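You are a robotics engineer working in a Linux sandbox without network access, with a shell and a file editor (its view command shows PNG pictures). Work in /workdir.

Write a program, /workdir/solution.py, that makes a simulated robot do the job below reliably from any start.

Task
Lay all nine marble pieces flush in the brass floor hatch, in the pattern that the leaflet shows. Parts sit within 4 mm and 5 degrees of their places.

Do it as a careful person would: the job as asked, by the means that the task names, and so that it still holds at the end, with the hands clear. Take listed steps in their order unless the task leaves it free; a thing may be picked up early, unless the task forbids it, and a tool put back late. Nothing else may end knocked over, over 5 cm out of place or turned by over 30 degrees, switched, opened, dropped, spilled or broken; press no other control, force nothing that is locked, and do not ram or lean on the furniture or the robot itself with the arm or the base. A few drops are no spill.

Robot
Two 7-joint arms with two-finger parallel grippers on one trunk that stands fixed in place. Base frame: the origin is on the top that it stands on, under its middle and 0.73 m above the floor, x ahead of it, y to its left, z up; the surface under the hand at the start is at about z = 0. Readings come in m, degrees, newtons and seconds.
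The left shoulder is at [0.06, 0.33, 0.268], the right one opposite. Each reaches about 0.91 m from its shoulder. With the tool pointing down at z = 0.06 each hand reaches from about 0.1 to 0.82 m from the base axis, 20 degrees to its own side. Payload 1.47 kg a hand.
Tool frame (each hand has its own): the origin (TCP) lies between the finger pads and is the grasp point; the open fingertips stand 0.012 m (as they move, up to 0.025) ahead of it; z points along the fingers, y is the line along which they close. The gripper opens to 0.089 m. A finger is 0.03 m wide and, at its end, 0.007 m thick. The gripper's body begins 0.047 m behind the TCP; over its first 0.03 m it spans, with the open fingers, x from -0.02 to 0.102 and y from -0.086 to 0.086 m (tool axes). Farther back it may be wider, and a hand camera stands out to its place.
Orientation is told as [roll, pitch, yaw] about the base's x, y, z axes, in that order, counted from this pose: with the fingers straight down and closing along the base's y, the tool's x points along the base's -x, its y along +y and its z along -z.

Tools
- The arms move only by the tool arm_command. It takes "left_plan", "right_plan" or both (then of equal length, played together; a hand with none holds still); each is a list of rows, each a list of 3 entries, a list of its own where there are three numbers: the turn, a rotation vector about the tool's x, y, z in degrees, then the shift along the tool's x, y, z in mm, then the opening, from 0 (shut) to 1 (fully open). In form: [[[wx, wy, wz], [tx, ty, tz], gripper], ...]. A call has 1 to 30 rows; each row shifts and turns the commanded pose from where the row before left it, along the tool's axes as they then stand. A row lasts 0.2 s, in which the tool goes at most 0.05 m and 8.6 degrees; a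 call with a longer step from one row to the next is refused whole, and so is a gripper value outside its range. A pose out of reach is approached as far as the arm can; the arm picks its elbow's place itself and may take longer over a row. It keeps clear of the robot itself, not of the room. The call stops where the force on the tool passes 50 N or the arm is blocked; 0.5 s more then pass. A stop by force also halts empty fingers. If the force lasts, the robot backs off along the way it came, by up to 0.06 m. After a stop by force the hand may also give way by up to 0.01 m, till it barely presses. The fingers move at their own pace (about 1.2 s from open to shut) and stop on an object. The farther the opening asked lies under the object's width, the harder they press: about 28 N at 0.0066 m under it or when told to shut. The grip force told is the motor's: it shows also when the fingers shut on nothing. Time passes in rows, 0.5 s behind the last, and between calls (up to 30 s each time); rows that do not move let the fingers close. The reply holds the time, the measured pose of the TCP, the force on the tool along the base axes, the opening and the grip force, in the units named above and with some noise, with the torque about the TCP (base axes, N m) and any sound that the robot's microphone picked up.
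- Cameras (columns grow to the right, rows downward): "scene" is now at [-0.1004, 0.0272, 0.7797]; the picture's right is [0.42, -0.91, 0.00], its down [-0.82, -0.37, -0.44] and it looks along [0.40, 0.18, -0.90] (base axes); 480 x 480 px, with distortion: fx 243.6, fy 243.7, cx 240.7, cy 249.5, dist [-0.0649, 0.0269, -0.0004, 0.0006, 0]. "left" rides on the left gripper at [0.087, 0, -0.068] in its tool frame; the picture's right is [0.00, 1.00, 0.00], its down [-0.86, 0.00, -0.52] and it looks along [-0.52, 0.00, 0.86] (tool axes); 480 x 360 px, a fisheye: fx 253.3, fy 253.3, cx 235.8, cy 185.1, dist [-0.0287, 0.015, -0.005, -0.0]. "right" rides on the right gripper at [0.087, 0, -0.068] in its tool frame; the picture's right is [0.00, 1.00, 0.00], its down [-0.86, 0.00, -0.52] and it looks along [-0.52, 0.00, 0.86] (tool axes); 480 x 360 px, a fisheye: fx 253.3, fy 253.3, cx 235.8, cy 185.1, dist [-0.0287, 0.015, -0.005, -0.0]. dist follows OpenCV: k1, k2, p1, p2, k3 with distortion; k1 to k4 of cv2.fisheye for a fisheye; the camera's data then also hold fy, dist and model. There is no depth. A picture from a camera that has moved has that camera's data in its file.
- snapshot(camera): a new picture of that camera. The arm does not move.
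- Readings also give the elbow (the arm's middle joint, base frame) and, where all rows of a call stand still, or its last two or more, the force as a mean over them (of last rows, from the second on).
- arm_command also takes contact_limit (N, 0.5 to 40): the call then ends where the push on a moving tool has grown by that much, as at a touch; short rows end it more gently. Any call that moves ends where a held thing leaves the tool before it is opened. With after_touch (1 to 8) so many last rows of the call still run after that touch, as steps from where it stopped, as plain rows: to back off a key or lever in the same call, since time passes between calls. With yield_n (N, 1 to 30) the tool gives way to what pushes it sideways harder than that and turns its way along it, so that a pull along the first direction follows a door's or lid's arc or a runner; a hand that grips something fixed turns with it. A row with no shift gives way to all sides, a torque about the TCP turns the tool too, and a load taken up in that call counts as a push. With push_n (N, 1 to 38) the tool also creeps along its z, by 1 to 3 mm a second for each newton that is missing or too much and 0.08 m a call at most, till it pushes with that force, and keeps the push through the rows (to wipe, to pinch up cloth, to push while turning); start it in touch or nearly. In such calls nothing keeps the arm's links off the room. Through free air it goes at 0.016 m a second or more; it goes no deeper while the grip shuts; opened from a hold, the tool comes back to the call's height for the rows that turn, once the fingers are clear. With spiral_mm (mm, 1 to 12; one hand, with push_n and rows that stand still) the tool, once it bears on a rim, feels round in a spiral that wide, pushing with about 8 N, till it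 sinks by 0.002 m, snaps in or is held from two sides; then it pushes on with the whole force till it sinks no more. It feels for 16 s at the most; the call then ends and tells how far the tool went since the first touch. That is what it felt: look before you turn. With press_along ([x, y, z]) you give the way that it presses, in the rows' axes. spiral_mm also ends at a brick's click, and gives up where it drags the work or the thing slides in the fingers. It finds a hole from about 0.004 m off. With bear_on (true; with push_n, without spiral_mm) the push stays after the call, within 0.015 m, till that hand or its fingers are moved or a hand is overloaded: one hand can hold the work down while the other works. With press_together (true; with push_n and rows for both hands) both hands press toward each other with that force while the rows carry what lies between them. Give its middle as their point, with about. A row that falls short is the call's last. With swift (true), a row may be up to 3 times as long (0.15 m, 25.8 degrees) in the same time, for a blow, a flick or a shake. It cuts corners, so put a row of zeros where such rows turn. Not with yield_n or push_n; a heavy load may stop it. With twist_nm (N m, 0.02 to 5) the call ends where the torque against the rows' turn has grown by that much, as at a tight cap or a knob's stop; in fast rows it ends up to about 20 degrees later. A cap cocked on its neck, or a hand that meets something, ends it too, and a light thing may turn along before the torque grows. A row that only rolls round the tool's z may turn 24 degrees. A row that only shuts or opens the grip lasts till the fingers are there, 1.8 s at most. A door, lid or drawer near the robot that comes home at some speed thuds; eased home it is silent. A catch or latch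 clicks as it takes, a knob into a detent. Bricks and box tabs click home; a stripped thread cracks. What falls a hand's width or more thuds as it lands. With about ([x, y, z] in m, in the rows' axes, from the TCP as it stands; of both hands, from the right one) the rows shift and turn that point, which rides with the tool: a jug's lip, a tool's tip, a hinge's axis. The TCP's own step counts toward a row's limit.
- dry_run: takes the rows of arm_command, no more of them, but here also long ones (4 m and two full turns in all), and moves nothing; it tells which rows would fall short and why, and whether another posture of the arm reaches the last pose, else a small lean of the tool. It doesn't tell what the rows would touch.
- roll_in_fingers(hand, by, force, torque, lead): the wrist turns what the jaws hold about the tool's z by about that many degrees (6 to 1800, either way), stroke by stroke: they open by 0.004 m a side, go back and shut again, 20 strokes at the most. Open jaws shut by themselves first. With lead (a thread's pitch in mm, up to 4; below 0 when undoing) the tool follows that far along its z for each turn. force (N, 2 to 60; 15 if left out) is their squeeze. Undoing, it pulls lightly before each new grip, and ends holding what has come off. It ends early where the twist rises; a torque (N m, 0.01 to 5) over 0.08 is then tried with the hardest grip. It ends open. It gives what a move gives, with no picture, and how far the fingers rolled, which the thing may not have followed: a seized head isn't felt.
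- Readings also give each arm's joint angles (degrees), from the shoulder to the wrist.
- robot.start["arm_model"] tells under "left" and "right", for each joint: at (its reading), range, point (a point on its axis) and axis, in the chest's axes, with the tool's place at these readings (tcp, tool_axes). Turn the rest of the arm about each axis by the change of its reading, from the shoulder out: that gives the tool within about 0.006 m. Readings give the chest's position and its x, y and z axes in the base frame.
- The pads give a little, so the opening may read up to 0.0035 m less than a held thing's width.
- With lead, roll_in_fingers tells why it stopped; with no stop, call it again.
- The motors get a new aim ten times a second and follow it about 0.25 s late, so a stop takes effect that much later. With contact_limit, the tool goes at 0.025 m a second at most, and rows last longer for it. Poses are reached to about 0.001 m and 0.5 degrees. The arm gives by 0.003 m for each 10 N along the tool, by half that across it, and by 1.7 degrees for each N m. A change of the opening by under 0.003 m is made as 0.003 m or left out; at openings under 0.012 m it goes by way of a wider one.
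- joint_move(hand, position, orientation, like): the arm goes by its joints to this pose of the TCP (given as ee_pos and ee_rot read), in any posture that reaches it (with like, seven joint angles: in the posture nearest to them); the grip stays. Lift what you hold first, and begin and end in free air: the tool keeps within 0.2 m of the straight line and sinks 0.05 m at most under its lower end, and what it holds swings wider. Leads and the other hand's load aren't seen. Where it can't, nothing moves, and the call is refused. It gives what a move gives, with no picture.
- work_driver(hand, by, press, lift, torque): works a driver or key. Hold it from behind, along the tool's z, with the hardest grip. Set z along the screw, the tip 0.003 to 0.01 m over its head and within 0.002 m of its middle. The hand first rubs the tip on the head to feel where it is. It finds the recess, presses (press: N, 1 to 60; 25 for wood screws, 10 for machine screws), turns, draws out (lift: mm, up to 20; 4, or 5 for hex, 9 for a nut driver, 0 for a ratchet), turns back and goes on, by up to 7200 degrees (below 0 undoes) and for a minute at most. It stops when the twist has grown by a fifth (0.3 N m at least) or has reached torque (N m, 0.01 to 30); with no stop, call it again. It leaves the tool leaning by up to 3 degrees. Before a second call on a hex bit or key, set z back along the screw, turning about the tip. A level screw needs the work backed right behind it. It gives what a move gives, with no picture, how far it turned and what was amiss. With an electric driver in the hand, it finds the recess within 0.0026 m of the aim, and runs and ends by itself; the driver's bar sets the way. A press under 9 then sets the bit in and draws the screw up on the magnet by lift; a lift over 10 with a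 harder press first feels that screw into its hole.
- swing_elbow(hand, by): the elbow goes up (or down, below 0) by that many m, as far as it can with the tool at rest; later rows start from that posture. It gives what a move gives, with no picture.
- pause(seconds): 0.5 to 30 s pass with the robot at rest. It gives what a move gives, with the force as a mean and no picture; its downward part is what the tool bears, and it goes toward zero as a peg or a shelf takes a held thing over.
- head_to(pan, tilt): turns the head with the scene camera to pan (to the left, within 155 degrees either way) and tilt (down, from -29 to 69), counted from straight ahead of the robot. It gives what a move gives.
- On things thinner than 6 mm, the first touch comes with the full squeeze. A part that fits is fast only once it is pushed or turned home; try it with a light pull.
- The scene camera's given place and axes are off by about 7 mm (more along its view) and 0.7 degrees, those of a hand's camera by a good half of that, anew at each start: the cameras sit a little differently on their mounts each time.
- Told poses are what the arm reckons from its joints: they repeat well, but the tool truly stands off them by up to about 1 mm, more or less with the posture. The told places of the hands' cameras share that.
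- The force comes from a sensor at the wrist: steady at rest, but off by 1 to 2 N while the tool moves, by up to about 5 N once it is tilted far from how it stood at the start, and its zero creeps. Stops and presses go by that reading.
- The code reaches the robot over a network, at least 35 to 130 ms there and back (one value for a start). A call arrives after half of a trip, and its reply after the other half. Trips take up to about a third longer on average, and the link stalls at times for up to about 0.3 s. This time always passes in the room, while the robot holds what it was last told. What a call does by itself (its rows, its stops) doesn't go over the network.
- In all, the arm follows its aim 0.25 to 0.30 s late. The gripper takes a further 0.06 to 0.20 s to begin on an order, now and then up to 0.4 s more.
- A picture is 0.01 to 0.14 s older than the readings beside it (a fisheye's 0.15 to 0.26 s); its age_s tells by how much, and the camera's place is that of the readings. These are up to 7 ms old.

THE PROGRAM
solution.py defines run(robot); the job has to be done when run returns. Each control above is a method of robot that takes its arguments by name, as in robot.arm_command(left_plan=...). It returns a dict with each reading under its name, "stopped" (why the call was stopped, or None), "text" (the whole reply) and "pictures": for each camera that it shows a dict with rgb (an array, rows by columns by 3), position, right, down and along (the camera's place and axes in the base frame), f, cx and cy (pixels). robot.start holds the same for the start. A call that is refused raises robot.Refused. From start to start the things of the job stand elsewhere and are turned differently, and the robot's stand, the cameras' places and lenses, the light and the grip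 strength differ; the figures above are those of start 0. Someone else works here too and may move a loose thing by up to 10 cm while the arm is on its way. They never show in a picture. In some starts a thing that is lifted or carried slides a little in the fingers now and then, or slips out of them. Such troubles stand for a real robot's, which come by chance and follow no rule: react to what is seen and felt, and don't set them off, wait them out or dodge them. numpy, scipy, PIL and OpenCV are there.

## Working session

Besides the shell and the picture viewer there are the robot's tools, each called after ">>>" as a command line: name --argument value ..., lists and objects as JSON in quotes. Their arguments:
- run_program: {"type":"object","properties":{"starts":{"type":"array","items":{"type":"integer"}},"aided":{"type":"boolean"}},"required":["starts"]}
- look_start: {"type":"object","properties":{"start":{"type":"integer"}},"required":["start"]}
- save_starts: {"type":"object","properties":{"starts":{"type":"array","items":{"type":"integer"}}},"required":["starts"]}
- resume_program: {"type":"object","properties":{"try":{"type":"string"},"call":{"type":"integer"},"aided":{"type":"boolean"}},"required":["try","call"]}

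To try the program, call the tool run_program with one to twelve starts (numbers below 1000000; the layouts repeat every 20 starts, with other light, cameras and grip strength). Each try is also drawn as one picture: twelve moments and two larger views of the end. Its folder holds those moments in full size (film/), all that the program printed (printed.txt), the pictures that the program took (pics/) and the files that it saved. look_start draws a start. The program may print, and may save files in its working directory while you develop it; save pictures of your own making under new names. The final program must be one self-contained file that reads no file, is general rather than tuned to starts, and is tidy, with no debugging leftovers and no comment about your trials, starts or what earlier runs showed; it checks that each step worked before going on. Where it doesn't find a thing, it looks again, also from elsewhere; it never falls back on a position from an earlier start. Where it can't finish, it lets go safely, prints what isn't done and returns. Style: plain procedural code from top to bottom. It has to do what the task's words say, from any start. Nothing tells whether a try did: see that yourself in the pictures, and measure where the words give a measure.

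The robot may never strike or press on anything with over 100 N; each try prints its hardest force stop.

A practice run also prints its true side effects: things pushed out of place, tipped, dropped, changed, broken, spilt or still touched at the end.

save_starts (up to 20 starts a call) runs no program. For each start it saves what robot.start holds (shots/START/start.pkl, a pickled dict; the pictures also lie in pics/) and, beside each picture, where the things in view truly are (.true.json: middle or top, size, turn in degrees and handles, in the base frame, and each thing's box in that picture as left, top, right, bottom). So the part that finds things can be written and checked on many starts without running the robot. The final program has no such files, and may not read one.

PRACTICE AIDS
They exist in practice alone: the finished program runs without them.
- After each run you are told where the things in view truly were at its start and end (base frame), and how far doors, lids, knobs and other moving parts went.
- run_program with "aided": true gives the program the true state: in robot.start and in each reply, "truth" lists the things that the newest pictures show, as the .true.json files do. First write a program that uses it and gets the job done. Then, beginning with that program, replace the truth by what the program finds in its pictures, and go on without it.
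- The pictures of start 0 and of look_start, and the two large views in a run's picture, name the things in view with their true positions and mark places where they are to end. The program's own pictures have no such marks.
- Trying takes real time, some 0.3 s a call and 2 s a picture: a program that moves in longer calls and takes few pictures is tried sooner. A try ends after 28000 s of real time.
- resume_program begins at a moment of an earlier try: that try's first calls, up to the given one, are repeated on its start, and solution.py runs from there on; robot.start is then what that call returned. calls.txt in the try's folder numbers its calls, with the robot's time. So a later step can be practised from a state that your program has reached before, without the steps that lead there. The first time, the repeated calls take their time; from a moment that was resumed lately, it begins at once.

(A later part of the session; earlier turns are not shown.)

```bash
cd /workdir; wc -l src/*; cat src/d_move.py
```

```text
   96 src/a_geom.py
  230 src/b_fit.py
  171 src/c_find.py
  267 src/d_move.py
  144 src/e_survey.py
  404 src/f_handle.py
  108 src/g_job.py
 1420 total


# ---------------------------------------------------------------- moving the hands

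SIDE = {"left": 1, "right": -1}
OTHER = {"left": "right", "right": "left"}
SHOULDER = {hand: np.array([0.06, 0.33 * side, 0.268]) for hand, side in SIDE.items()}
DOWN = np.diag([-1.0, 1.0, -1.0, 1.0])
FULL_OPENING = 89 * MM
BRASS_REDNESS = 1.13
CARRY_HEIGHT = 0.078
# At this height the fingers pass over the leaflet and the wrist stays under the shelf on the wall.
TOP_HEIGHT = 0.3

# What the program knows: the last reading and the busy hand; each hand's opening, its camera's mount and how red
# brass looks to it; the poses of the hatch and the leaflet; the loose pieces and the filled places;
# finds that a closer look did not bear out, and tool poses that failed.
known = {}


def reading(hand, name):
    return known["reading"][hand + "_" + name]


def wrench(hand):
    return np.concatenate([reading(hand, "wrist_force"), reading(hand, "wrist_torque")])


def tool_pose(hand):
    roll, pitch, yaw = reading(hand, "ee_rot")
    return pose(*reading(hand, "ee_pos"), yaw, pitch, roll) @ DOWN


def upright(x, y, z, heading, lean=0.0):
    """A tool pose pointing down; with lean the camera's side rises."""
    return pose(x, y, z, heading, lean) @ DOWN


def heading_of(tool):
    return yaw_of(tool @ DOWN)


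def raised(T, by):
    return pose(z=by) @ T


def raised_to(T, height):
    return raised(T, max(0.0, height - T[2, 3]))


def backed_off(tool, by):
    return tool @ pose(z=-by)


def mismatch(a, b):
    """How far two poses are apart, with a turn counted at an arm of 0.1 m."""
    step = step_of(inverse(a) @ b)
    return np.linalg.norm(step[:3]) + 0.1 * np.linalg.norm(step[3:])


def bearing(hand, tool):
    x, y = tool[:2, 3] - SHOULDER[hand][:2]
    return np.degrees(np.arctan2(y, x))


def wrist_angle(hand, tool):
    """Where the wrist stands in its one turn of travel, from 0 to 360."""
    return (heading_of(tool) - bearing(hand, tool)) % 360


def interpolate(hand, waypoints, step=40 * MM, turn_step=8.0):
    """Poses from the tool through the waypoints, turning the way round that the wrist allows."""
    path = [tool_pose(hand)]
    wrist = 180 + SIDE[hand] * reading(hand, "joint angles")[6]
    wrist += wrap(wrist_angle(hand, path[0]) - wrist)
    for goal in waypoints:
        start = path[-1]
        turn = wrap(heading_of(goal) - heading_of(start))
        wrist += turn - wrap(bearing(hand, goal) - bearing(hand, start))
        detour = 360 * (int(wrist < -12) - int(wrist > 372)) * (mismatch(start, goal) > 40 * MM)
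        turn, wrist = turn + detour, wrist + detour
        lean = step_of(inverse(pose(yaw=turn) @ start) @ goal) * [0, 0, 0, 1, 1, 1]
        distance = np.linalg.norm(goal[:3, 3] - start[:3, 3])
        count = int(np.ceil(max(distance / step, (abs(turn) + np.degrees(np.linalg.norm(lean))) / turn_step) - 1e-6))
        for share in np.arange(1, count + 1) / max(count, 1):
            T = pose(yaw=turn * share) @ start @ nudge(lean * share)
            T[:3, 3] = start[:3, 3] + share * (goal[:3, 3] - start[:3, 3])
            path.append(T)
    return path


def rows_of(path, opening):
    steps = [step_of(inverse(a) @ b) for a, b in zip(path, path[1:])]
    grip = float(np.clip(opening / FULL_OPENING, 0, 1))
    return [[np.degrees(s[3:]).tolist(), (s[:3] / MM).tolist(), grip] for s in steps]


def move(robot, hand, waypoints, step=40 * MM, settle=0, **limits):
    """Moves through the waypoints and rests for settle rows. Tells whether the hand got there unhindered."""
    path = interpolate(hand, waypoints, step)
    path += [path[-1]] * settle
    for first in range(0, len(path) - 1, 30):
        part = path[first:first + 31]
        known["reading"] = robot.arm_command(**{hand + "_plan": rows_of(part, known["opening"][hand])}, **limits)
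        if known["reading"]["stopped"] or mismatch(part[-1], tool_pose(hand)) > 12 * MM:
            return False
    return True


def creep(robot, hand, waypoints, force=3.0, step=1.5 * MM):
    """Moves slowly and stops at a touch. Tells whether nothing was touched."""
    return move(robot, hand, waypoints, step, contact_limit=force)


def set_opening(robot, hand, opening):
    known["opening"][hand] = opening
    move(robot, hand, [], settle=1)


def in_reach(robot, hand, waypoints):
    path = interpolate(hand, waypoints, 80 * MM, 30.0)
    if len(path) > 31:
        path = interpolate(hand, waypoints, 300 * MM, 90.0)
    if len(path) < 2:
        return True
    try:
        return "fall short" not in robot.dry_run(**{hand + "_plan": rows_of(path, known["opening"][hand])})["text"]
    except robot.Refused:
        return False


def look(robot, hand):
    picture = robot.snapshot(camera=hand)["pictures"][hand]
    view = make_view(picture, known["mount"][hand], tool_pose(hand), reading(hand, "gripper_width"))
    return dict(view, brass=known["brass"][hand])


def look_from_head(robot):
    return dict(make_view(robot.snapshot(camera="scene")["pictures"]["scene"]), brass=BRASS_REDNESS)


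def gate(hand):
    """A high pose in front of the hand's own shoulder, where the elbow swings freely."""
    return upright(0.3, 0.27 * SIDE[hand], TOP_HEIGHT, 90 * SIDE[hand])


def rest(hand):
    return upright(0.22, 0.58 * SIDE[hand], TOP_HEIGHT, 90 * SIDE[hand])


def parked(hand):
    return mismatch(tool_pose(hand), rest(hand)) < 15 * MM


def raise_elbow(robot, hand):
    known["reading"] = robot.swing_elbow(hand=hand, by=0.3)


def park(robot, hand):
    """Takes the hand up and out to its own side, with the elbow upright."""
    if not parked(hand):
        move(robot, hand, [raised_to(tool_pose(hand), TOP_HEIGHT)])
        if move(robot, hand, [gate(hand), rest(hand)]):
            raise_elbow(robot, hand)


def take_turn(robot, hand):
    """Makes room for this hand, and brings it forward if it is parked."""
    park(robot, OTHER[hand])
    known["busy"] = hand
    if parked(hand):
        move(robot, hand, [gate(hand)])
        raise_elbow(robot, hand)


# ---------------------------------------------------------------- keeping clear

def lattice(xs, ys, zs, spacing):
    return box(*(np.linspace(a, b, 2 + int(abs(b - a) / spacing)) for a, b in (xs, ys, zs)))


# The gripper's knuckles, its camera and the wrist, as points in the tool frame.
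HAND_BODY = np.vstack([lattice((-0.02, 0.02), (-0.086, 0.086), (-0.047, -0.11), 0.03),
                       lattice((0.02, 0.105), (-0.04, 0.04), (-0.047, -0.12), 0.03),
                       lattice((-0.045, 0.045), (-0.05, 0.05), (-0.11, -0.3), 0.05)])


def distance_to(points, outline, T, bottom, top):
    """How far the points keep from a prism on the outline; below 0 where one is inside."""
    local = apply(inverse(T), points)
    normals = side_normals(outline)
    beside = (local[:, :2] @ normals.T - (outline * normals).sum(1)).max(1)
    return np.maximum(beside, np.maximum(bottom - local[:, 2], local[:, 2] - top)).min()


def room_by_leaflet(points):
    section = np.array([[0.0, 0.0], [0.193, 0.0], LEAFLET[2, ::2]])
    return distance_to(points, section, known["leaflet"] @ pose(roll=90), -0.21, 0.21)


def room_by_robot(hand, points):
    """How far the points keep from the arm's own foot, from the other arm and from the head's post."""
    columns = np.array([SHOULDER[hand][:2], SHOULDER[OTHER[hand]][:2], [0.0, 0.0]])
    return (np.linalg.norm(points[:, None, :2] - columns, axis=2) - [0.066, 0.1, 0.05]).min()


def room_by_pieces(points, pieces):
    """How far the points keep from the pieces (kind, pose) and from the hatch's walls."""
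    wall = np.array([[RIM_OUTER, RIM_OUTER], [WALL, RIM_OUTER], [WALL, -RIM_OUTER], [RIM_OUTER, -RIM_OUTER]])
    room = [distance_to(points, wall, known["hatch"] @ pose(yaw=yaw), -RIM_TOP, 0.0) for yaw in (0, 90, 180, 270)]
    return min(room + [distance_to(points, OUTLINE[kind], T, -THICK / 2, THICK / 2) for kind, T in pieces])


def room_in_reach(hand, tool):
    """How far the wrist keeps from the arm's folded and stretched limits, and from the other arm."""
    wrist = tool[:3, 3] - 0.247 * tool[:3, 2]
    own, other = wrist - SHOULDER[hand], wrist - SHOULDER[OTHER[hand]]
    span = np.hypot(np.hypot(*own[:2]) - 0.076, own[2])
    return min(span - 0.095, 0.645 - span, np.hypot(*other[:2]) - 0.24)


def awkwardness(hand, tool):
    """Small for a tool pose with room to spare, more as it gets tight, infinite where it can't be."""
    body = apply(tool, HAND_BODY)
    leaflet, reach, columns = room_by_leaflet(body), room_in_reach(hand, tool), room_by_robot(hand, body)
    floor = body[:, 2].min() - 33 * MM
    if leaflet < 5 * MM or reach < 0 or columns < 0 or floor < 0:
        return np.inf
    wrist = abs(wrist_angle(hand, tool) - 180)
    shortfalls = [1 - leaflet / 0.06, 1 - reach / 0.04, 1 - columns / 0.04, 1 - floor / 0.025, (wrist - 155) / 40]
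    return sum(max(0.0, s) for s in shortfalls) + np.hypot(*(tool[:3, 3] - SHOULDER[hand])[:2])


def take_route(robot, hand, goal, height, load, onward):
    """Goes to the goal by the first route, at that height or more, that is clear of the leaflet and in reach."""
    start, body = tool_pose(hand), np.vstack([HAND_BODY, load])
    needed = min([27 * MM] + [room_by_leaflet(apply(T, body)) for T in (start, goal)]) - 2 * MM
    middle = (start[1, 3] + goal[1, 3]) / 2
    spots = [(0.3, start[1, 3]), (0.26, middle), (0.27, 0.05), (0.3, middle)]
    for level in (height, max(height, 0.15), TOP_HEIGHT):
        up, over = (raised_to(T, level) for T in (start, goal))
        turns = [[upright(*spot, up[2, 3], heading_of(T)) for T in (start, goal)] for spot in spots]
        routes = [[up] + turn + [over, goal] for turn in [[]] + turns]
        clear = [route for route in routes
                 if min(room_by_leaflet(apply(T, body)) for T in interpolate(hand, route)) > needed]
        for route in clear[:1] + clear[1:][-1:]:
            if in_reach(robot, hand, route + list(onward)):
                return move(robot, hand, route, settle=1)
    return False


def travel(robot, hand, goal, height=CARRY_HEIGHT, load=np.zeros((0, 3)), onward=()):
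    """Goes to the goal at that height or more. Tells whether the hand got there.

    The load is what the hand holds, as points in the tool frame; the onward poses have to be in reach too.
    An elbow that a reach close to the shoulder has swung aside is set upright before a long way.
    """
    start = tool_pose(hand)
    elbow = apply(pose(yaw=-bearing(hand, start)), reading(hand, "elbow") - SHOULDER[hand])
    if abs(elbow[1]) > 0.13 and apart(start, goal) > 0.08:
        height, spot = max(height, CARRY_HEIGHT), start.copy()
        spot[:3, 3] = *gate(hand)[:2, 3], max(height, start[2, 3])
        if take_route(robot, hand, spot, height, load, ()):
            raise_elbow(robot, hand)
        elif known["reading"]["stopped"]:
            return False
    return take_route(robot, hand, goal, height, load, onward)
```

```bash
cd /workdir; cat src/f_handle.py src/g_job.py
```

```text
# ---------------------------------------------------------------- choosing a piece and a grasp

WIDTH = {kind: np.ptp(outline[:, 1]) for kind, outline in OUTLINE.items()}
JAW_PLAY = 10 * MM
# The fingertips take only the top of a piece, so that its lower part can enter the hatch.
GRIP_DEPTH = 9 * MM
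# Leans of the tool and depths of the grip: for cramped spots, and for pieces that lie half sunk between others.
OTHER_GRIPS = [(lean, 12 * MM) for lean in (15, -15, 30, 45)] + [(0, 5 * MM)]
# How far off its middle a piece may be taken.
OFFSETS = {"strip": MM * np.arange(-45, 46, 15), "white": MM * np.arange(-12, 13, 12),
           "black": MM * np.arange(-12, 13, 12), "diamond": [0.0]}


def grasp_pose(kind, turn, offset=0.0, lean=0.0, depth=GRIP_DEPTH):
    """The tool's pose in a piece's frame, with the fingertips that deep below the piece's top."""
    tip = THICK / 2 - depth + 15 * MM * abs(np.sin(np.radians(lean)))
    return pose(yaw=turn) @ pose(offset, 0, tip, 0, lean) @ pose(z=fingertip_reach(WIDTH[kind])) @ DOWN


def finger_points(kind):
    """The room that the fingers need beside a piece, as points in the tool frame."""
    half, tip = WIDTH[kind] / 2, fingertip_reach(WIDTH[kind])
    pad = lattice((-15 * MM, 15 * MM), (half + MM, half + JAW_PLAY / 2 + 8 * MM), (tip, tip - 24 * MM), 6 * MM)
    return np.vstack([pad, pad * [1, -1, 1]])


def trouble(hand, tool):
    """The awkwardness of a tool pose, and more for each time that it has failed."""
    return awkwardness(hand, tool) + 3 * sum(h == hand and mismatch(T, tool) < 20 * MM for h, T in known["failed"])


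def spins(kind):
    """The turns that leave a kind's outline as it is."""
    return [pose(yaw=turn) for turn in ((0, 90, 180, 270) if kind == "diamond" else (0,))]


def others_than(index):
    return laid_pieces() + known["loose"][:index] + known["loose"][index + 1:]


def turns_of(kind):
    return (0, 180) if kind == "strip" else (0, 90, 180, 270)


def room_for_fingers(kind, tool, others):
    return room_by_pieces(apply(tool, finger_points(kind)), others)


def grasps_of(kind, T, others, grips):
    """The grasps on a piece that have room for the fingers, as (cost, grasp)."""
    grasps = []
    for turn, offset, (lean, depth) in itertools.product(turns_of(kind), OFFSETS[kind], grips):
        grasp = grasp_pose(kind, turn, offset, lean, depth)
        room = room_for_fingers(kind, T @ grasp, others)
        if room > 0:
            cost = 2 * max(0.0, 1 - room / (5 * MM)) + 80 * abs(offset) + abs(lean) / 30 + 3 * (depth < GRIP_DEPTH)
            grasps.append((cost + tilt_of(T) / 100, grasp))
    return grasps


def hatch_footprint():
    return apply(known["hatch"], at_height(RIM_OUTER * SQUARE, 0.0))[:, :2]


def best_plan(indices, places):
    """The best way to take one of the loose pieces to one of the places, as (piece, hand, grasp, place).

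    A piece that can't go straight there is first fetched to a better spot; its place is then None.
    """
    plans = []
    for index in indices:
        kind, T = known["loose"][index]
        for grips, targets in (([(0, GRIP_DEPTH)], [p for p in places if PLACES[p][1] == kind]), (OTHER_GRIPS, [])):
            for cost, grasp in grasps_of(kind, T, others_than(index), grips):
                for hand in SIDE:
                    pick = cost + trouble(hand, T @ grasp) + 0.3 * (hand != known["busy"])
                    plans.append((pick + 8, index, hand, grasp, None))
                    for place in targets if pick < np.inf else ():
                        put = min(trouble(hand, in_hatch(PLACES[place][2] @ S @ grasp)) for S in spins(kind))
                        plans.append((pick + put, index, hand, grasp, place))
    best = min(plans, key=lambda plan: plan[0], default=(np.inf,))
    return best[1:] if best[0] < np.inf else None


# ---------------------------------------------------------------- picking

def sight_piece(views, index):
    """Measures a loose piece anew. Tells whether it still lies where it was thought to."""
    kind, before = known["loose"][index]
    T, support = fit_piece(views[-1:], kind, before, any_way_round=len(views) == 1)
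    if support < 0.55 or sum(not has_colour(view, kind, T) for view in views) > 1:
        known["doubted"].append(known["loose"].pop(index))
        note_pieces(views[-1:], around(before))
        return False
    T = fit_piece(views, kind, T)[0] if len(views) > 1 else T
    known["loose"][index] = (kind, T)
    return mismatch(level_pose(before, 0.0), level_pose(T, 0.0)) < 25 * MM


def at_rest(T):
    """The pose of a flat piece with its height set to that of the table's or a board's top, if it is near."""
    z = min((THICK / 2, THICK), key=lambda level: abs(level - T[2, 3]))
    return level_pose(T, z) if tilt_of(T) < 0.5 and abs(z - T[2, 3]) < 3 * MM else T


def holding(hand, kind):
    return known["opening"][hand] < WIDTH[kind] and abs(reading(hand, "gripper_width") - WIDTH[kind] + MM) < 4 * MM


def viewpoint(hand, tool, number):
    """The poses to look from on the way to a grasp: from either side of the piece, then from close by."""
    distance, swing = ((0.11, 30), (0.07, -30), (0.04, 0))[number]
    wrist = wrist_angle(hand, tool)
    swung = backed_off(tool, distance) @ pose(yaw=wrist - np.clip(wrist + swing, 0, 360))
    return swung if awkwardness(hand, swung) < np.inf else backed_off(tool, distance)


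def pick(robot, hand, index, grasp):
    """Takes a piece that the hand hovers over. Gives its pose in the tool frame, or None."""
    kind, views = known["loose"][index][0], []
    for number in range(3):
        if number > 0:
            move(robot, hand, [viewpoint(hand, known["loose"][index][1] @ grasp, number)], settle=1)
        views.append(look(robot, hand))
        if not sight_piece(views, index):
            return None
    tool = at_rest(known["loose"][index][1]) @ grasp
    if creep(robot, hand, [backed_off(tool, 14 * MM)], 4, 15 * MM):
        creep(robot, hand, [tool])
    if mismatch(tool_pose(hand), tool) < 4 * MM:
        set_opening(robot, hand, WIDTH[kind] - 12 * MM)
        if holding(hand, kind):
            slide = step_of(inverse(tool) @ tool_pose(hand)) * [1, 0, 1, 0, 1, 0]
            del known["loose"][index]
            move(robot, hand, [backed_off(tool, 12 * MM)], step=6 * MM)
            return inverse(grasp @ nudge(slide))
        set_opening(robot, hand, WIDTH[kind] + JAW_PLAY)
    move(robot, hand, [backed_off(tool_pose(hand), 45 * MM)])
    return None


def sight_held(view, kind, held):
    """Measures how the piece sits in the fingers, where it may have slid or pivoted. None if it isn't seen."""
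    tool, axes = view["tool"], np.abs(held[:3, :3].T)
    best = (None, 0.45)
    for slide, sag, pivot, roll, bonus in ((1.0, 2.5, 1.5, 0.5, 0.0), (4, 4, 7, 3, -0.06)):
        doubt = np.concatenate([axes @ [slide, 0.7, sag] * MM, axes @ [roll, pivot, 0.5]])
        T, support = fit([dict(view, clear=view["lens"])], EDGES[kind], tool @ held, doubt)
        seen = inverse(tool) @ T
        if support + bonus > best[1] and seen[2, 3] > held[2, 3] - 3 * MM:
            best = (seen, support + bonus)
    return best[0]


def let_go(robot, hand, kind):
    """Opens just so far that the piece slides down between the pads, and withdraws."""
    set_opening(robot, hand, WIDTH[kind] + 2.5 * MM)
    set_opening(robot, hand, WIDTH[kind] + 8 * MM)
    move(robot, hand, [backed_off(tool_pose(hand), 22 * MM)], step=11 * MM)


def put_down(robot, hand, kind, held):
    """Lowers the held piece onto whatever lies under it and lets go."""
    tool = tool_pose(hand)
    if creep(robot, hand, [raised(tool, THICK + 6 * MM - (tool @ held)[2, 3])], 2.5, 4 * MM):
        creep(robot, hand, [raised(tool, THICK / 2 - 2 * MM - (tool @ held)[2, 3])], 2.5)
    if holding(hand, kind):
        known["loose"].append((kind, tool_pose(hand) @ held))
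    let_go(robot, hand, kind)


def set_aside(robot, hand, kind, held):
    """Puts the held piece down on the nearest free spot where it is easy to take upright."""
    now = tool_pose(hand) @ held
    things = [footprint(k, T) for k, T in known["loose"]] + [hatch_footprint()]
    spots = []
    for x in np.arange(0.18, 0.45, 0.015):
        for y in known["hatch"][1, 3] + np.arange(-0.36, 0.36, 0.015):
            for yaw in (yaw_of(now), yaw_of(now) + wrap(90 - yaw_of(now), 180)):
                T = pose(x, y, THICK, yaw)
                room = min(gap_between(footprint(kind, T), other) for other in things)
                if room > 22 * MM:
                    ease = min(awkwardness(h, T @ grasp_pose(kind, turn)) for h in SIDE for turn in (0, 180))
                    cost = ease + awkwardness(hand, T @ inverse(held)) + 3 * mismatch(now, T) - 10 * min(room, 0.04)
                    spots.append((cost, T @ inverse(held)))
    for _, tool in sorted(spots, key=lambda spot: spot[0])[:40:4]:
        if travel(robot, hand, raised(tool, 30 * MM), tool[2, 3] + 40 * MM, apply(held, corners(kind)), [tool]):
            break
        if not holding(hand, kind):
            return
    put_down(robot, hand, kind, held)


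# ---------------------------------------------------------------- laying

# How far toward the middle of the hatch the pieces of each step enter, where there is room for that.
ENTRY_MARGIN = MM * np.array([2.0, 0.0, 2.5, 0.0, 0.0])
# Where a push on a piece's inner faces ends, in the piece's frame; x points back from the face.
PUSH_ENDS = {"strip": [pose(0, 11 * MM, 0, 90)],
             "white": [pose(-22.5 * MM, 2 * MM, 0, 180), pose(2 * MM, -22.5 * MM, 0, -90)],
             "black": [pose(-13.5 * MM, -13.5 * MM, 0, -135)], "diamond": []}
SHUT_TIPS = lattice((-15 * MM, 15 * MM), (-7 * MM, 7 * MM), (fingertip_reach(0.0), 0.0), 5 * MM)


def inward(T, by):
    return pose(*(-by * unit(T[:2, 3]))) @ T


def align(robot, hand, kind, held, target):
    """Brings the held piece to hover over the target, a pose in the hatch's frame.

    Gives the piece's pose in the tool frame, or None where it can't be laid as it is held.
    """
    for attempt in range(6):
        tool = in_hatch(target) @ inverse(held)
        hover = raised(tool, THICK + 4 * MM)
        way = mismatch(hover, tool_pose(hand))
        if tilt_of(tool) > 8:
            return None
        if attempt > 0 and way < 3 * MM:
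            return held
        if way > 35 * MM:
            arrived = travel(robot, hand, raised(hover, 16 * MM), CARRY_HEIGHT, apply(held, corners(kind)), [tool])
        else:
            arrived = move(robot, hand, [raised(hover, 3 * MM), hover], 4 * MM, settle=1, contact_limit=4)
        if not arrived or not holding(hand, kind):
            return None
        view = look(robot, hand)
        held = sight_held(view, kind, held)
        if held is None or not follow_hatch(cover(view, apply(view["tool"] @ held, corners(kind)))):
            return None
    return None


def seat(robot, hand, kind, goal):
    """Lowers the held piece to the goal, giving way to what pushes it sideways. Tells whether it got there."""
    move(robot, hand, [raised_to(goal, tool_pose(hand)[2, 3] - MM)], settle=3)
    free = wrench(hand)
    creep(robot, hand, [goal])
    aim, felt, stalls = goal.copy(), np.zeros(6), 0
    for push in range(12):
        x, y, z = tool_pose(hand)[:3, 3]
        aim = pose(yaw=2 * felt[5]) @ aim
        aim[:3, 3] = x + 0.25 * MM * felt[0], y + 0.25 * MM * felt[1], max(goal[2, 3], z - (2.2 + 0.15 * push) * MM)
        move(robot, hand, [aim], 1.5 * MM, settle=3)
        felt, height = wrench(hand) - free, tool_pose(hand)[2, 3]
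        sideways, tipping = np.linalg.norm(felt[:2]), np.linalg.norm(felt[3:5])
        stalls = stalls + 1 if height > z - 0.2 * MM else 0
        if not holding(hand, kind) or tipping > 0.27 or felt[2] > 13:
            return False
        if height < goal[2, 3] + 1.2 * MM and felt[2] < 3.5 and sideways < 2.5 and tipping < 0.12:
            return True
        if stalls == 3:
            break
    return False


def fingertip(T, heading, height):
    """The tool's pose with its shut fingertips over a pose in the hatch's frame, that high over the rim."""
    x, y, _ = in_hatch(T)[:3, 3]
    return upright(x, y, RIM_TOP + height + fingertip_reach(0.0), heading)


def press_home(robot, hand, place):
    """Presses on a place with shut fingers. Tells whether a piece lies there level with the rim."""
    flush = fingertip(inward(PLACES[place][2], 2 * MM), heading_of(tool_pose(hand)), 0.0)
    set_opening(robot, hand, 0.0)
    creep(robot, hand, [raised(flush, 18 * MM), raised(flush, 8 * MM)], 4, 5 * MM)
    for force in (10, 22):
        creep(robot, hand, [raised(flush, -force * 0.35 * MM)], force)
        proud = tool_pose(hand)[2, 3] - flush[2, 3]
        if proud < 1.5 * MM:
            break
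    move(robot, hand, [raised(flush, max(proud, 0.0) + 12 * MM)])
    return abs(proud) < 1.8 * MM


def snug(robot, hand, place):
    """Pushes a piece in the hatch out against the rim or the border, wherever the fingertips fit beside it.

    Tells whether it got there.
    """
    _, kind, T = PLACES[place]
    for face in PUSH_ENDS[kind]:
        ways = []
        for turn, half in ((90, 7 * MM), (-90, 7 * MM), (0, 15 * MM), (180, 15 * MM)):
            heading = yaw_of(in_hatch(T @ face)) + turn
            start, end = (fingertip(T @ face @ pose(x=half + gap), heading, -7 * MM) for gap in (12 * MM, 0.0))
            if room_by_pieces(apply(start, SHUT_TIPS), laid_pieces(but=place)) > 2 * MM:
                ways.append((awkwardness(hand, end) + 5 * mismatch(start, tool_pose(hand)), start, end))
        cost, start, end = min(ways, key=lambda way: way[0], default=(np.inf, None, None))
        if cost == np.inf:
            continue
        known["opening"][hand] = 0.0
        over = raised(start, 19 * MM)
        if not travel(robot, hand, over, over[2, 3], onward=[start]):
            continue
        if creep(robot, hand, [start], 4, 3 * MM):
            creep(robot, hand, [end], 6)
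        short = np.linalg.norm((tool_pose(hand) - end)[:3, 3])
        move(robot, hand, [pose(*(0.25 * (start - end)[:3, 3])) @ raised(tool_pose(hand), by) for by in (0.0, 19 * MM)])
        if short > 4 * MM:
            return False
    return True


def make_flush(robot, hand, place):
    """Presses the piece under the hand home and pushes it outward; where both work, its place counts as filled."""
    move(robot, hand, [raised_to(tool_pose(hand), RIM_TOP + THICK + 30 * MM)])
    if press_home(robot, hand, place) and snug(robot, hand, place):
        known["laid"].append(place)


def lay(robot, hand, kind, held, place):
    """Brings the held piece into its place and lets go of it there, or else somewhere safe."""
    step, _, T = PLACES[place]
    entry = inward(T, ENTRY_MARGIN[step])
    spin = min(spins(kind), key=lambda S: trouble(hand, in_hatch(entry @ S) @ inverse(held)))
    tips = box([-15 * MM, 15 * MM], [-WIDTH[kind] / 2, WIDTH[kind] / 2], [fingertip_reach(WIDTH[kind])])
    for x, y in MM * np.array([(0, 0), (0, 0), (1.5, 0), (-1.5, 0), (0, 1.5), (0, -1.5)]):
        target = entry @ pose(x, y) @ spin
        seen = align(robot, hand, kind, held, target)
        if seen is None:
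            break
        held = seen
        tool = in_hatch(target) @ inverse(held)
        lift = RIM_TOP + 1.5 * MM - apply(tool, tips)[:, 2].min()
        if lift > THICK - 3 * MM:
            break
        if seat(robot, hand, kind, raised(tool, lift)):
            let_go(robot, hand, kind)
        if not holding(hand, kind):
            break
        move(robot, hand, [raised_to(tool_pose(hand), tool[2, 3] + THICK + 8 * MM)], 5 * MM)
    if holding(hand, kind):
        known["failed"].append((hand, in_hatch(T @ spin) @ inverse(held)))
        set_aside(robot, hand, kind, held)
        for other in known["laid"]:
            snug(robot, hand, other)
    elif apart(tool_pose(hand) @ held, in_hatch(T)) < 10 * MM:
        make_flush(robot, hand, place)


# ---------------------------------------------------------------- pieces that went astray

def lies_at(kind, T, place):
    """Whether a loose piece lies in a place, or is about to drop into it."""
    _, wanted, goal = PLACES[place]
    turn = min(abs(wrap(yaw_of(in_hatch(goal @ S)) - yaw_of(T))) for S in spins(wanted))
    return kind == wanted and apart(T, in_hatch(goal)) < 9 * MM and turn < 10 and T[2, 3] < RIM_TOP + 3 * MM


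def touch_pose(T):
    """The handiest way to set shut fingertips on a piece's middle, as (hand, tool pose)."""
    x, y, z = apply(T, np.array([0.0, 0.0, THICK / 2]))
    ways = [(hand, upright(x, y, z + fingertip_reach(0.0), yaw_of(T) + turn)) for hand in SIDE for turn in (0, 180)]
    return min(ways, key=lambda way: trouble(*way) + 0.3 * (way[0] != known["busy"]))


def hover_over(robot, T):
    """Brings shut fingertips over a piece. Gives the hand and the tool's pose at the touch, or None twice."""
    hand, tool = touch_pose(T)
    take_turn(robot, hand)
    known["opening"][hand] = 0.0
    arrived = travel(robot, hand, raised(tool, 25 * MM), 0.1, onward=[tool])
    known["failed"].append((hand, tool))
    return (hand, tool) if arrived else (None, None)


def best_drag(kind, T, others):
    """The shortest free way to where a piece leaves room for the fingers, other than those already tried."""
    waist = at_height(along_outline(OUTLINE[kind], 8 * MM)[0], 0.0)

    def gain(shift):
        moved = pose(*shift) @ T
        fingers = max(room_for_fingers(kind, moved @ grasp_pose(kind, turn, offset), others) - 0.05 * abs(offset)
                      for turn in turns_of(kind)[:2] for offset in OFFSETS[kind])
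        way = min(room_by_pieces(apply(pose(*(shift * share)) @ T, waist), others) for share in (0.3, 0.6, 1))
        leaflet = room_by_leaflet(apply(moved, waist)) - 20 * MM
        tried = sum(apart(T, start) < 20 * MM and unit(shift) @ unit(past) > 0.5 for start, past in known["dragged"])
        return min(fingers, 5 * MM) + 3 * min(way, leaflet, 0.0) - 0.08 * np.linalg.norm(shift) - 15 * MM * tried

    headings = np.radians(np.append(yaw_of(T) + np.arange(0, 360, 22.5), yaw_of(known["hatch"]) + np.arange(0, 360, 90)))
    return max((length * MM * np.array([np.cos(a), np.sin(a)]) for length in (8, 16, 24, 35, 50, 70) for a in headings),
               key=gain)


def drag_clear(robot, index):
    """Drags a piece that leaves no room for the fingers by its top."""
    shift = best_drag(*known["loose"][index], others_than(index))
    kind, T = known["loose"].pop(index)
    hand, tool = hover_over(robot, T)
    if hand is None:
        return
    if creep(robot, hand, [raised(tool, -5 * MM)], 3, 2 * MM):
        known["doubted"] += [(kind, T)] * 2
    else:
        known["dragged"].append((T, shift))
        pressed = raised(tool_pose(hand), -2 * MM)
        move(robot, hand, [pressed], settle=1)
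        move(robot, hand, [pose(*(1.25 * shift)) @ pressed], 3 * MM, contact_limit=15)
    move(robot, hand, [raised(tool_pose(hand), 30 * MM)])


# ---------------------------------------------------------------- the job

MOST_TRIES = 45


def get_ready(robot):
    """Finds the hatch, sets up both hand cameras and looks for the pieces. Tells whether the hatch was found."""
    for hand in ("left", "right", "left"):
        park(robot, hand)
    if not spot_hatch(robot):
        return False
    for hand in ("right", "left"):
        for _ in range(3):
            if calibrate(robot, hand):
                break
            park(robot, hand)
            spot_hatch(robot)
        survey(robot, hand)
    return True


def empty_places():
    return [place for place in range(len(PLACES)) if place not in known["laid"]]


def carry_out(robot, index, hand, grasp, place):
    kind, T = known["loose"][index]
    take_turn(robot, hand)
    known["opening"][hand] = WIDTH[kind] + JAW_PLAY
    if not travel(robot, hand, viewpoint(hand, T @ grasp, 0), 0.11, onward=[T @ grasp]):
        known["failed"].append((hand, T @ grasp))
        park(robot, hand)
        return
    held = pick(robot, hand, index, grasp)
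    if held is None:
        known["failed"].append((hand, T @ grasp))
    elif place is None:
        set_aside(robot, hand, kind, held)
    else:
        lay(robot, hand, kind, held, place)


def advance(robot):
    """One try at the leaflet's earliest unfinished step. Pieces that lie in the hatch's way come first."""
    step, kind, _ = PLACES[empty_places()[0]]
    places = [place for place in empty_places() if PLACES[place][0] == step]
    if missing(kind) > 0:
        search(robot, kind)
    astray = [i for i, (k, T) in enumerate(known["loose"]) if gap_between(footprint(k, T), hatch_footprint()) < -3 * MM]
    for index in astray:
        for place in empty_places():
            if lies_at(*known["loose"][index], place) and known["pressed"].count(place) < 2:
                known["pressed"].append(place)
                hand, _ = hover_over(robot, known["loose"].pop(index)[1])
                if hand is not None:
                    make_flush(robot, hand, place)
                return
    wanted = astray or [i for i, (k, _) in enumerate(known["loose"]) if k == kind]
    plan = best_plan(wanted, places)
    if plan is not None:
        carry_out(robot, *plan)
    elif wanted:
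        drag_clear(robot, wanted[0])


def inspect(robot):
    """Looks at the hatch from two sides and takes places that show the wrong colour for empty again."""
    hand = known["busy"]
    x, y, _ = known["hatch"][:3, 3]
    views = look_from(robot, hand, [upright(x, y, 0.13, SIDE[hand] * heading) for heading in (135, 90, 45)])
    if any(follow_hatch(view) for view in views[::-1]):
        known["laid"] = [place for place, (kind, T) in zip(known["laid"], laid_pieces())
                         if any(has_colour(view, kind, T) for view in views)]


def withdraw(robot, hand):
    """Sets down what the hand may still hold, and parks it."""
    width = reading(hand, "gripper_width")
    if width > known["opening"][hand] + 6 * MM:
        creep(robot, hand, [raised(tool_pose(hand), 25 * MM - tool_pose(hand)[2, 3])], 3, 3 * MM)
        set_opening(robot, hand, width + JAW_PLAY)
    park(robot, hand)


def run(robot):
    known.update(reading=robot.start, busy="left", hatch=None, leaflet=None,
                 loose=[], laid=[], doubted=[], failed=[], pressed=[], dragged=[],
                 opening={hand: FULL_OPENING for hand in SIDE}, mount={hand: np.eye(4) for hand in SIDE},
                 brass={hand: BRASS_REDNESS for hand in SIDE})
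    try:
        for _ in range(MOST_TRIES if get_ready(robot) else 0):
            advance(robot)
            if not empty_places():
                inspect(robot)
            if not empty_places():
                break
    except robot.Refused as refusal:
        print("The robot refused a call:", refusal)
    for hand in (known["busy"], OTHER[known["busy"]]):
        withdraw(robot, hand)
    if known["hatch"] is None:
        print("Not done: the hatch was not found.")
    elif empty_places():
        print("Not done: these pieces are not laid:", ", ".join(PLACES[place][1] for place in empty_places()))
    else:
        print("All nine pieces are laid.")
```

```bash
cd /workdir; cat src/a_geom.py src/b_fit.py
```

```text
"""Lays the nine marble pieces in the brass floor hatch, in the leaflet's order and pattern.

Lengths are in metres, angles in degrees, poses are 4 x 4 matrices in the base frame.
"""
import itertools

import cv2
import numpy as np
from scipy.spatial.transform import Rotation

MM = 0.001
THICK = 16 * MM
RIM_TOP = 22 * MM
RIM_OUTER = 81 * MM
RIM_INNER = 76 * MM
WALL = 75.3 * MM
STRIP = MM * np.array([[-74.3, -12.2], [74.3, -12.2], [49.9, 12.2], [-49.9, 12.2]])
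TILE = MM * np.array([[24.7, 24.7], [-24.7, 24.7], [-24.7, -6.0], [-6.0, -24.7], [24.7, -24.7]])
SQUARE = np.array([[1.0, 1.0], [-1.0, 1.0], [-1.0, -1.0], [1.0, -1.0]])
OUTLINE = {"strip": STRIP, "white": TILE, "black": TILE, "diamond": 13.1 * MM * SQUARE}
# The leaflet is a tent; this is its printed side, from the middle of its foot.
LEAFLET = np.array([[0.0, 0.21, 0.0], [0.0, -0.21, 0.0], [0.135, -0.21, 0.265], [0.135, 0.21, 0.265]])


# ---------------------------------------------------------------- poses and outlines

def pose(x=0.0, y=0.0, z=0.0, yaw=0.0, pitch=0.0, roll=0.0):
    T = np.eye(4)
    T[:3, :3] = Rotation.from_euler("xyz", [roll, pitch, yaw], degrees=True).as_matrix()
    T[:3, 3] = x, y, z
    return T


def nudge(step):
    """The pose of a shift (first three numbers) and a rotation vector in radians (last three)."""
    T = np.eye(4)
    T[:3, :3] = Rotation.from_rotvec(step[3:]).as_matrix()
    T[:3, 3] = step[:3]
    return T


def step_of(T):
    return np.concatenate([T[:3, 3], Rotation.from_matrix(T[:3, :3]).as_rotvec()])


def inverse(T):
    return np.linalg.inv(T)


def apply(T, points):
    return points @ T[:3, :3].T + T[:3, 3]


def unit(v):
    return v / np.maximum(np.linalg.norm(v, axis=-1, keepdims=True), 1e-12)


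def wrap(angle, period=360):
    return (angle + period / 2) % period - period / 2


def yaw_of(T):
    return np.degrees(np.arctan2(T[1, 0], T[0, 0]))


def tilt_of(T):
    return np.degrees(np.arccos(min(1.0, abs(T[2, 2]))))


def apart(a, b):
    """The distance between two poses, seen from above."""
    return np.hypot(*(a - b)[:2, 3])


def at_height(outline, z):
    return np.column_stack([outline, np.full(len(outline), z)])


def corners(kind):
    return np.vstack([at_height(OUTLINE[kind], z) for z in (THICK / 2, -THICK / 2)])


def side_normals(outline):
    along = unit(np.roll(outline, -1, 0) - outline)
    return np.column_stack([along[:, 1], -along[:, 0]])


def along_outline(outline, spacing, margin=0.0):
    """Evenly spaced points on a closed outline, each with the number of its side."""
    points, sides = [], []
    for i, (a, b) in enumerate(zip(outline, np.roll(outline, -1, 0))):
        length = np.linalg.norm(b - a)
        count = max(3, int(length / spacing))
        points.append(a + np.linspace(margin, length - margin, count)[:, None] * (b - a) / length)
        sides += [i] * count
    return np.vstack(points), np.array(sides)


# ---------------------------------------------------------------- edge models

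def edge_ring(outline, z, face, spacing, inward=False):
    """Rows of (point, direction, normal of the level face, normal of the side face) round an outline."""
    points, sides = along_outline(outline, spacing, 2.5 * MM)
    normal = at_height(side_normals(outline)[sides], 0.0)
    level = np.tile([0.0, 0.0, face], (len(points), 1))
    return np.stack([at_height(points, z), np.cross([0, 0, 1], normal), level, -normal if inward else normal], 1)


def piece_edges(kind):
    """A piece's upper and lower edges; the tiles and the diamond are undercut."""
    spacing = {"strip": 4 * MM, "diamond": 2 * MM}.get(kind, 3 * MM)
    top, bottom = (edge_ring(OUTLINE[kind], face * THICK / 2, face, spacing) for face in (1, -1))
    top[:, 0] -= 0.15 * MM * top[:, 3]
    bottom[:, 0] -= (0.3 if kind == "strip" else 1.0) * MM * bottom[:, 3]
    return np.vstack([top, bottom])


def leaflet_edges():
    sheet = pose(pitch=-np.degrees(np.arctan2(LEAFLET[2, 2], LEAFLET[2, 0])))[:3, :3]
    return edge_ring((LEAFLET @ sheet)[:, :2], 0.0, 1, 10 * MM) @ sheet.T


EDGES = {kind: piece_edges(kind) for kind in OUTLINE}
EDGES["leaflet"] = leaflet_edges()
EDGES["hatch"] = np.vstack([edge_ring(RIM_OUTER * SQUARE, 0.0, 1, 5 * MM),
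                            edge_ring(RIM_INNER * SQUARE, 0.0, 1, 5 * MM, inward=True),
                            edge_ring(RIM_OUTER * SQUARE, -RIM_TOP, -1, 10 * MM)])


# ---------------------------------------------------------------- pictures

def to_pixels(view, points):
    """Projects base frame points through the view's lens."""
    local = (points - view["pose"][:3, 3]) @ view["pose"][:3, :3]
    x, y, z = local[..., 0], local[..., 1], local[..., 2]
    k = view["dist"]
    if view["model"] == "fisheye":
        radius = np.maximum(np.hypot(x, y), 1e-9)
        angle = np.arctan2(radius, z)
        a2 = angle * angle
        scale = angle * (1 + a2 * (k[0] + a2 * (k[1] + a2 * (k[2] + a2 * k[3])))) / radius
        u, v = x * scale, y * scale
    else:
        a, b = x / np.maximum(z, 1e-3), y / np.maximum(z, 1e-3)
        r2 = a * a + b * b
        scale = 1 + r2 * (k[0] + r2 * (k[1] + r2 * k[4]))
        u = a * scale + 2 * k[2] * a * b + k[3] * (r2 + 2 * a * a)
        v = b * scale + 2 * k[3] * a * b + k[2] * (r2 + 2 * b * b)
    return np.stack([view["f"] * u + view["cx"], view["fy"] * v + view["cy"]], -1)


def sample(image, pixels, how=cv2.INTER_LINEAR):
    flat = np.clip(pixels, -999, 9999).astype(np.float32).reshape(len(pixels), -1, 2)
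    return cv2.remap(image, flat, None, how).reshape(pixels.shape[:-1] + image.shape[2:])


def cover(view, points, margin=3):
    """The view with the convex body spanned by the points blanked out."""
    pairs = points[:, None, None] + np.linspace(0, 1, 5)[:, None] * (points[None, :, None] - points[:, None, None])
    hull = cv2.convexHull(np.round(to_pixels(view, pairs.reshape(-1, 3))).astype(np.int32))
    clear = view["clear"].copy()
    cv2.fillConvexPoly(clear, hull, 0)
    cv2.polylines(clear, [hull], True, 0, 2 * margin)
    return dict(view, clear=clear)


def fingertip_reach(width):
    """How far the fingertips stand ahead of the TCP; the jaws swing on 55 mm links."""
    return np.sqrt((55 * MM) ** 2 - ((width - 19 * MM) / 2) ** 2) - 30 * MM


def box(xs, ys, zs):
    return np.array([[x, y, z] for x in xs for y in ys for z in zs])


def finger_boxes(width):
    """Boxes in the tool frame round each finger's pad and round its knuckle."""
    tip, boxes = fingertip_reach(width), []
    for side in (1, -1):
        inner = side * width / 2
        boxes.append(box([-16 * MM, 16 * MM], [inner, inner + side * 8 * MM], [tip, tip - 40 * MM]))
        boxes.append(np.vstack([box([-18 * MM, 18 * MM], [inner, inner + side * 16 * MM], [tip - 30 * MM]),
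                                box([-20 * MM, 20 * MM], [side * 15 * MM, inner + side * 50 * MM], [-47 * MM])]))
    return boxes


def make_view(picture, mount=np.eye(4), tool=None, width=None):
    """A picture with its camera's pose and masks: what the lens shows well, and what of that is clear of fingers."""
    camera = np.eye(4)
    camera[:3, :3] = Rotation.from_matrix(np.column_stack([picture[k] for k in ("right", "down", "along")])).as_matrix()
    camera[:3, 3] = picture["position"]
    rows, columns = picture["rgb"].shape[:2]
    clear = np.zeros((rows, columns), np.uint8)
    clear[4:-4, 4:-4] = 1
    view = {key: picture[key] for key in ("f", "fy", "cx", "cy", "dist", "model")}
    view.update(pose=camera @ mount, image=picture["rgb"].astype(np.float32), lens=clear, clear=clear, tool=tool)
    if tool is not None:
        v, u = np.mgrid[:rows, :columns]
        clear[(np.hypot(u - view["cx"], v - view["cy"]) > 245) | (v > rows - 30)] = 0
        for body in finger_boxes(width):
            view = cover(view, apply(tool, body), 4)
    return view


# ---------------------------------------------------------------- fitting a model to edges

PROFILE_STEP = 0.5


def trace(view, edges, T, reach):
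    """Looks across each visible model edge.

    Gives the edge strength at offsets of -reach to reach pixels, and how many pixels the edge
    moves for a small step of the model's pose and of the camera's pose.
    """
    points = apply(T, edges[:, 0])
    to_eye = unit(view["pose"][:3, 3] - points) @ T[:3, :3]
    level, side = (to_eye * edges[:, 2]).sum(1), (to_eye * edges[:, 3]).sum(1)
    pixels = to_pixels(view, points)
    seen = ((level > 0) | (side > 0.12)) & (sample(view["clear"], pixels[:, None], cv2.INTER_NEAREST)[:, 0] > 0)
    if not seen.any():
        return np.zeros((0, int(2 * reach / PROFILE_STEP) + 1)), np.zeros((0, 6)), np.zeros((0, 6)), edges[:0]
    points, pixels, edges = points[seen], pixels[seen], edges[seen]
    slope = np.stack([to_pixels(view, points + 1e-4 * axis) - pixels for axis in T[:3, :3].T], 2) / 1e-4
    tangent = unit(np.einsum("nij,nj->ni", slope, edges[:, 1]))
    normal = tangent[:, ::-1] * [1, -1]
    offsets = np.arange(-reach - 1, reach + 1.01, PROFILE_STEP)
    grid = (pixels[:, None, None] + offsets[:, None, None] * normal[:, None, None]
            + np.arange(-2, 3)[:, None] * tangent[:, None, None])
    colour = np.sqrt(np.maximum(sample(view["image"], grid, cv2.INTER_CUBIC).mean(2), 0) + 10)
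    strength = np.linalg.norm(colour[:, 4:] - colour[:, :-4], axis=2)
    pull = np.einsum("ni,nij->nj", normal, slope)
    by_model = np.hstack([pull, np.cross(edges[:, 0], pull)])
    in_camera = inverse(view["pose"]) @ T
    pull = pull @ in_camera[:3, :3].T
    by_camera = -np.hstack([pull, np.cross(apply(in_camera, edges[:, 0]), pull)])
    return strength, by_model, by_camera, edges


def peaks(strength):
    """The strength at its local maxima, and their offsets in pixels."""
    before, middle, after = strength[:, :-2], strength[:, 1:-1], strength[:, 2:]
    height = np.where((middle >= before) & (middle > after), middle, 0.0)
    fine = 0.5 * (before - after) / np.minimum(before - 2 * middle + after, -1e-6)
    offset = (np.arange(middle.shape[1]) - middle.shape[1] // 2 + np.clip(fine, -1, 1)) * PROFILE_STEP
    return height, offset


def weight_of(height):
    """Counts a clear edge as 1 and grain as 0."""
    return height ** 2 / (height ** 2 + 0.6 ** 2)


def nearest_edges(strength):
    """For each profile the offset of the edge that belongs to it, and how clear that edge is."""
    height, offset = peaks(strength)
    best = np.argmax(weight_of(height) * np.exp(-offset ** 2 / 4.5), 1)
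    rows = np.arange(len(best))
    return offset[rows, best], weight_of(height[rows, best])


def search_step(traces, spread, pixel_tolerance, random):
    """The pose step, among many drawn within the spread, that lays most of the model on edges."""
    height, _ = peaks(np.vstack([t[0] for t in traces]))
    slopes = np.vstack([t[1] for t in traces])
    bins = np.arange(height.shape[1])
    bell = np.exp(-0.5 * ((bins[:, None] - bins) * PROFILE_STEP / pixel_tolerance) ** 2)
    reward = np.pad((weight_of(height)[:, None, :] * bell).max(2), ((0, 0), (1, 1)))
    rows = np.arange(len(reward))

    def score(steps):
        columns = np.rint(steps @ slopes.T / PROFILE_STEP).astype(int) + reward.shape[1] // 2
        return reward[rows, np.clip(columns, 0, reward.shape[1] - 1)].mean(1) - 0.002 * ((steps / spread) ** 2).sum(1)

    steps = random.normal(size=(1500, 6)) * spread
    steps[0] = 0
    for scale in (0.5, 0.35, 0.25, 0.15, 0.1, 0.05):
        best = steps[np.argsort(-score(steps))[:40]]
        scatter = random.normal(size=(600, 6)) * spread * scale * (random.random((600, 6)) < 0.6)
        steps = np.vstack([best, np.repeat(best, 15, 0) + scatter])
    return steps[np.argmax(score(steps))]


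def fit(views, edges, guess, doubt):
    """Fits a model to the views, from a guess with that doubt along and about the model's three axes.

    Gives the pose and the share of the model's visible edges that the pictures bear out.
    """
    spread = np.concatenate([doubt[:3], np.radians(doubt[3:])]) + 1e-6
    random = np.random.default_rng(0)
    T = guess
    for scale, tolerance in ((1.0, 1.5), (0.4, 0.9)):
        slopes = np.vstack([trace(view, edges, T, 1)[1] for view in views])
        if len(slopes) < 12:
            return guess, 0.0
        reach = int(np.clip(3 * np.linalg.norm(slopes * spread * scale, axis=1).mean(), 3, 30))
        T = T @ nudge(search_step([trace(view, edges, T, reach) for view in views], spread * scale, tolerance, random))
    for _ in range(6):
        traces = [trace(view, edges, T, 3) for view in views]
        slopes = np.vstack([t[1] for t in traces])
        if len(slopes) < 12:
            return guess, 0.0
        offset, clarity = nearest_edges(np.vstack([t[0] for t in traces]))
        weight = clarity / (1 + (offset / 0.6) ** 2)
        drift = step_of(inverse(guess) @ T)
        T = T @ nudge(np.linalg.solve(slopes.T * weight @ slopes + np.diag(1 / spread ** 2),
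                                      slopes.T @ (weight * offset) - drift / spread ** 2))
    return T, float(np.mean(clarity * np.exp(-offset ** 2 / 2)))


def fit_mount(views, hatch):
    """Finds how a hand camera truly sits on its mount from several views of the hatch."""
    own = [fit([view], EDGES["hatch"], hatch, [4 * MM, 4 * MM, 4 * MM, 0.3, 0.3, 1]) for view in views]
    usable = [(view, T) for view, (T, support) in zip(views, own) if support > 0.4]
    if len(usable) < 3:
        return None
    rows, wanted = [], []
    for view, T in usable:
        strength, by_model, by_camera, _ = trace(view, EDGES["hatch"], T, 3)
        offset, clarity = nearest_edges(strength)
        weight = np.sqrt(clarity / (1 + (offset / 0.6) ** 2))
        rows.append(np.hstack([by_model, by_camera]) * weight[:, None])
        wanted.append((offset + by_model @ step_of(inverse(hatch) @ T)) * weight)
    spread = np.array([0.02, 0.02, 0.5 * MM, 1e-5, 1e-5, 0.1] + [4 * MM] * 3 + [0.007] * 3)
    step = np.linalg.lstsq(np.vstack(rows + [np.diag(3 / spread)]), np.concatenate(wanted + [np.zeros(12)]), rcond=None)[0]
    return nudge(step[6:]), hatch @ nudge(step[:6])
```

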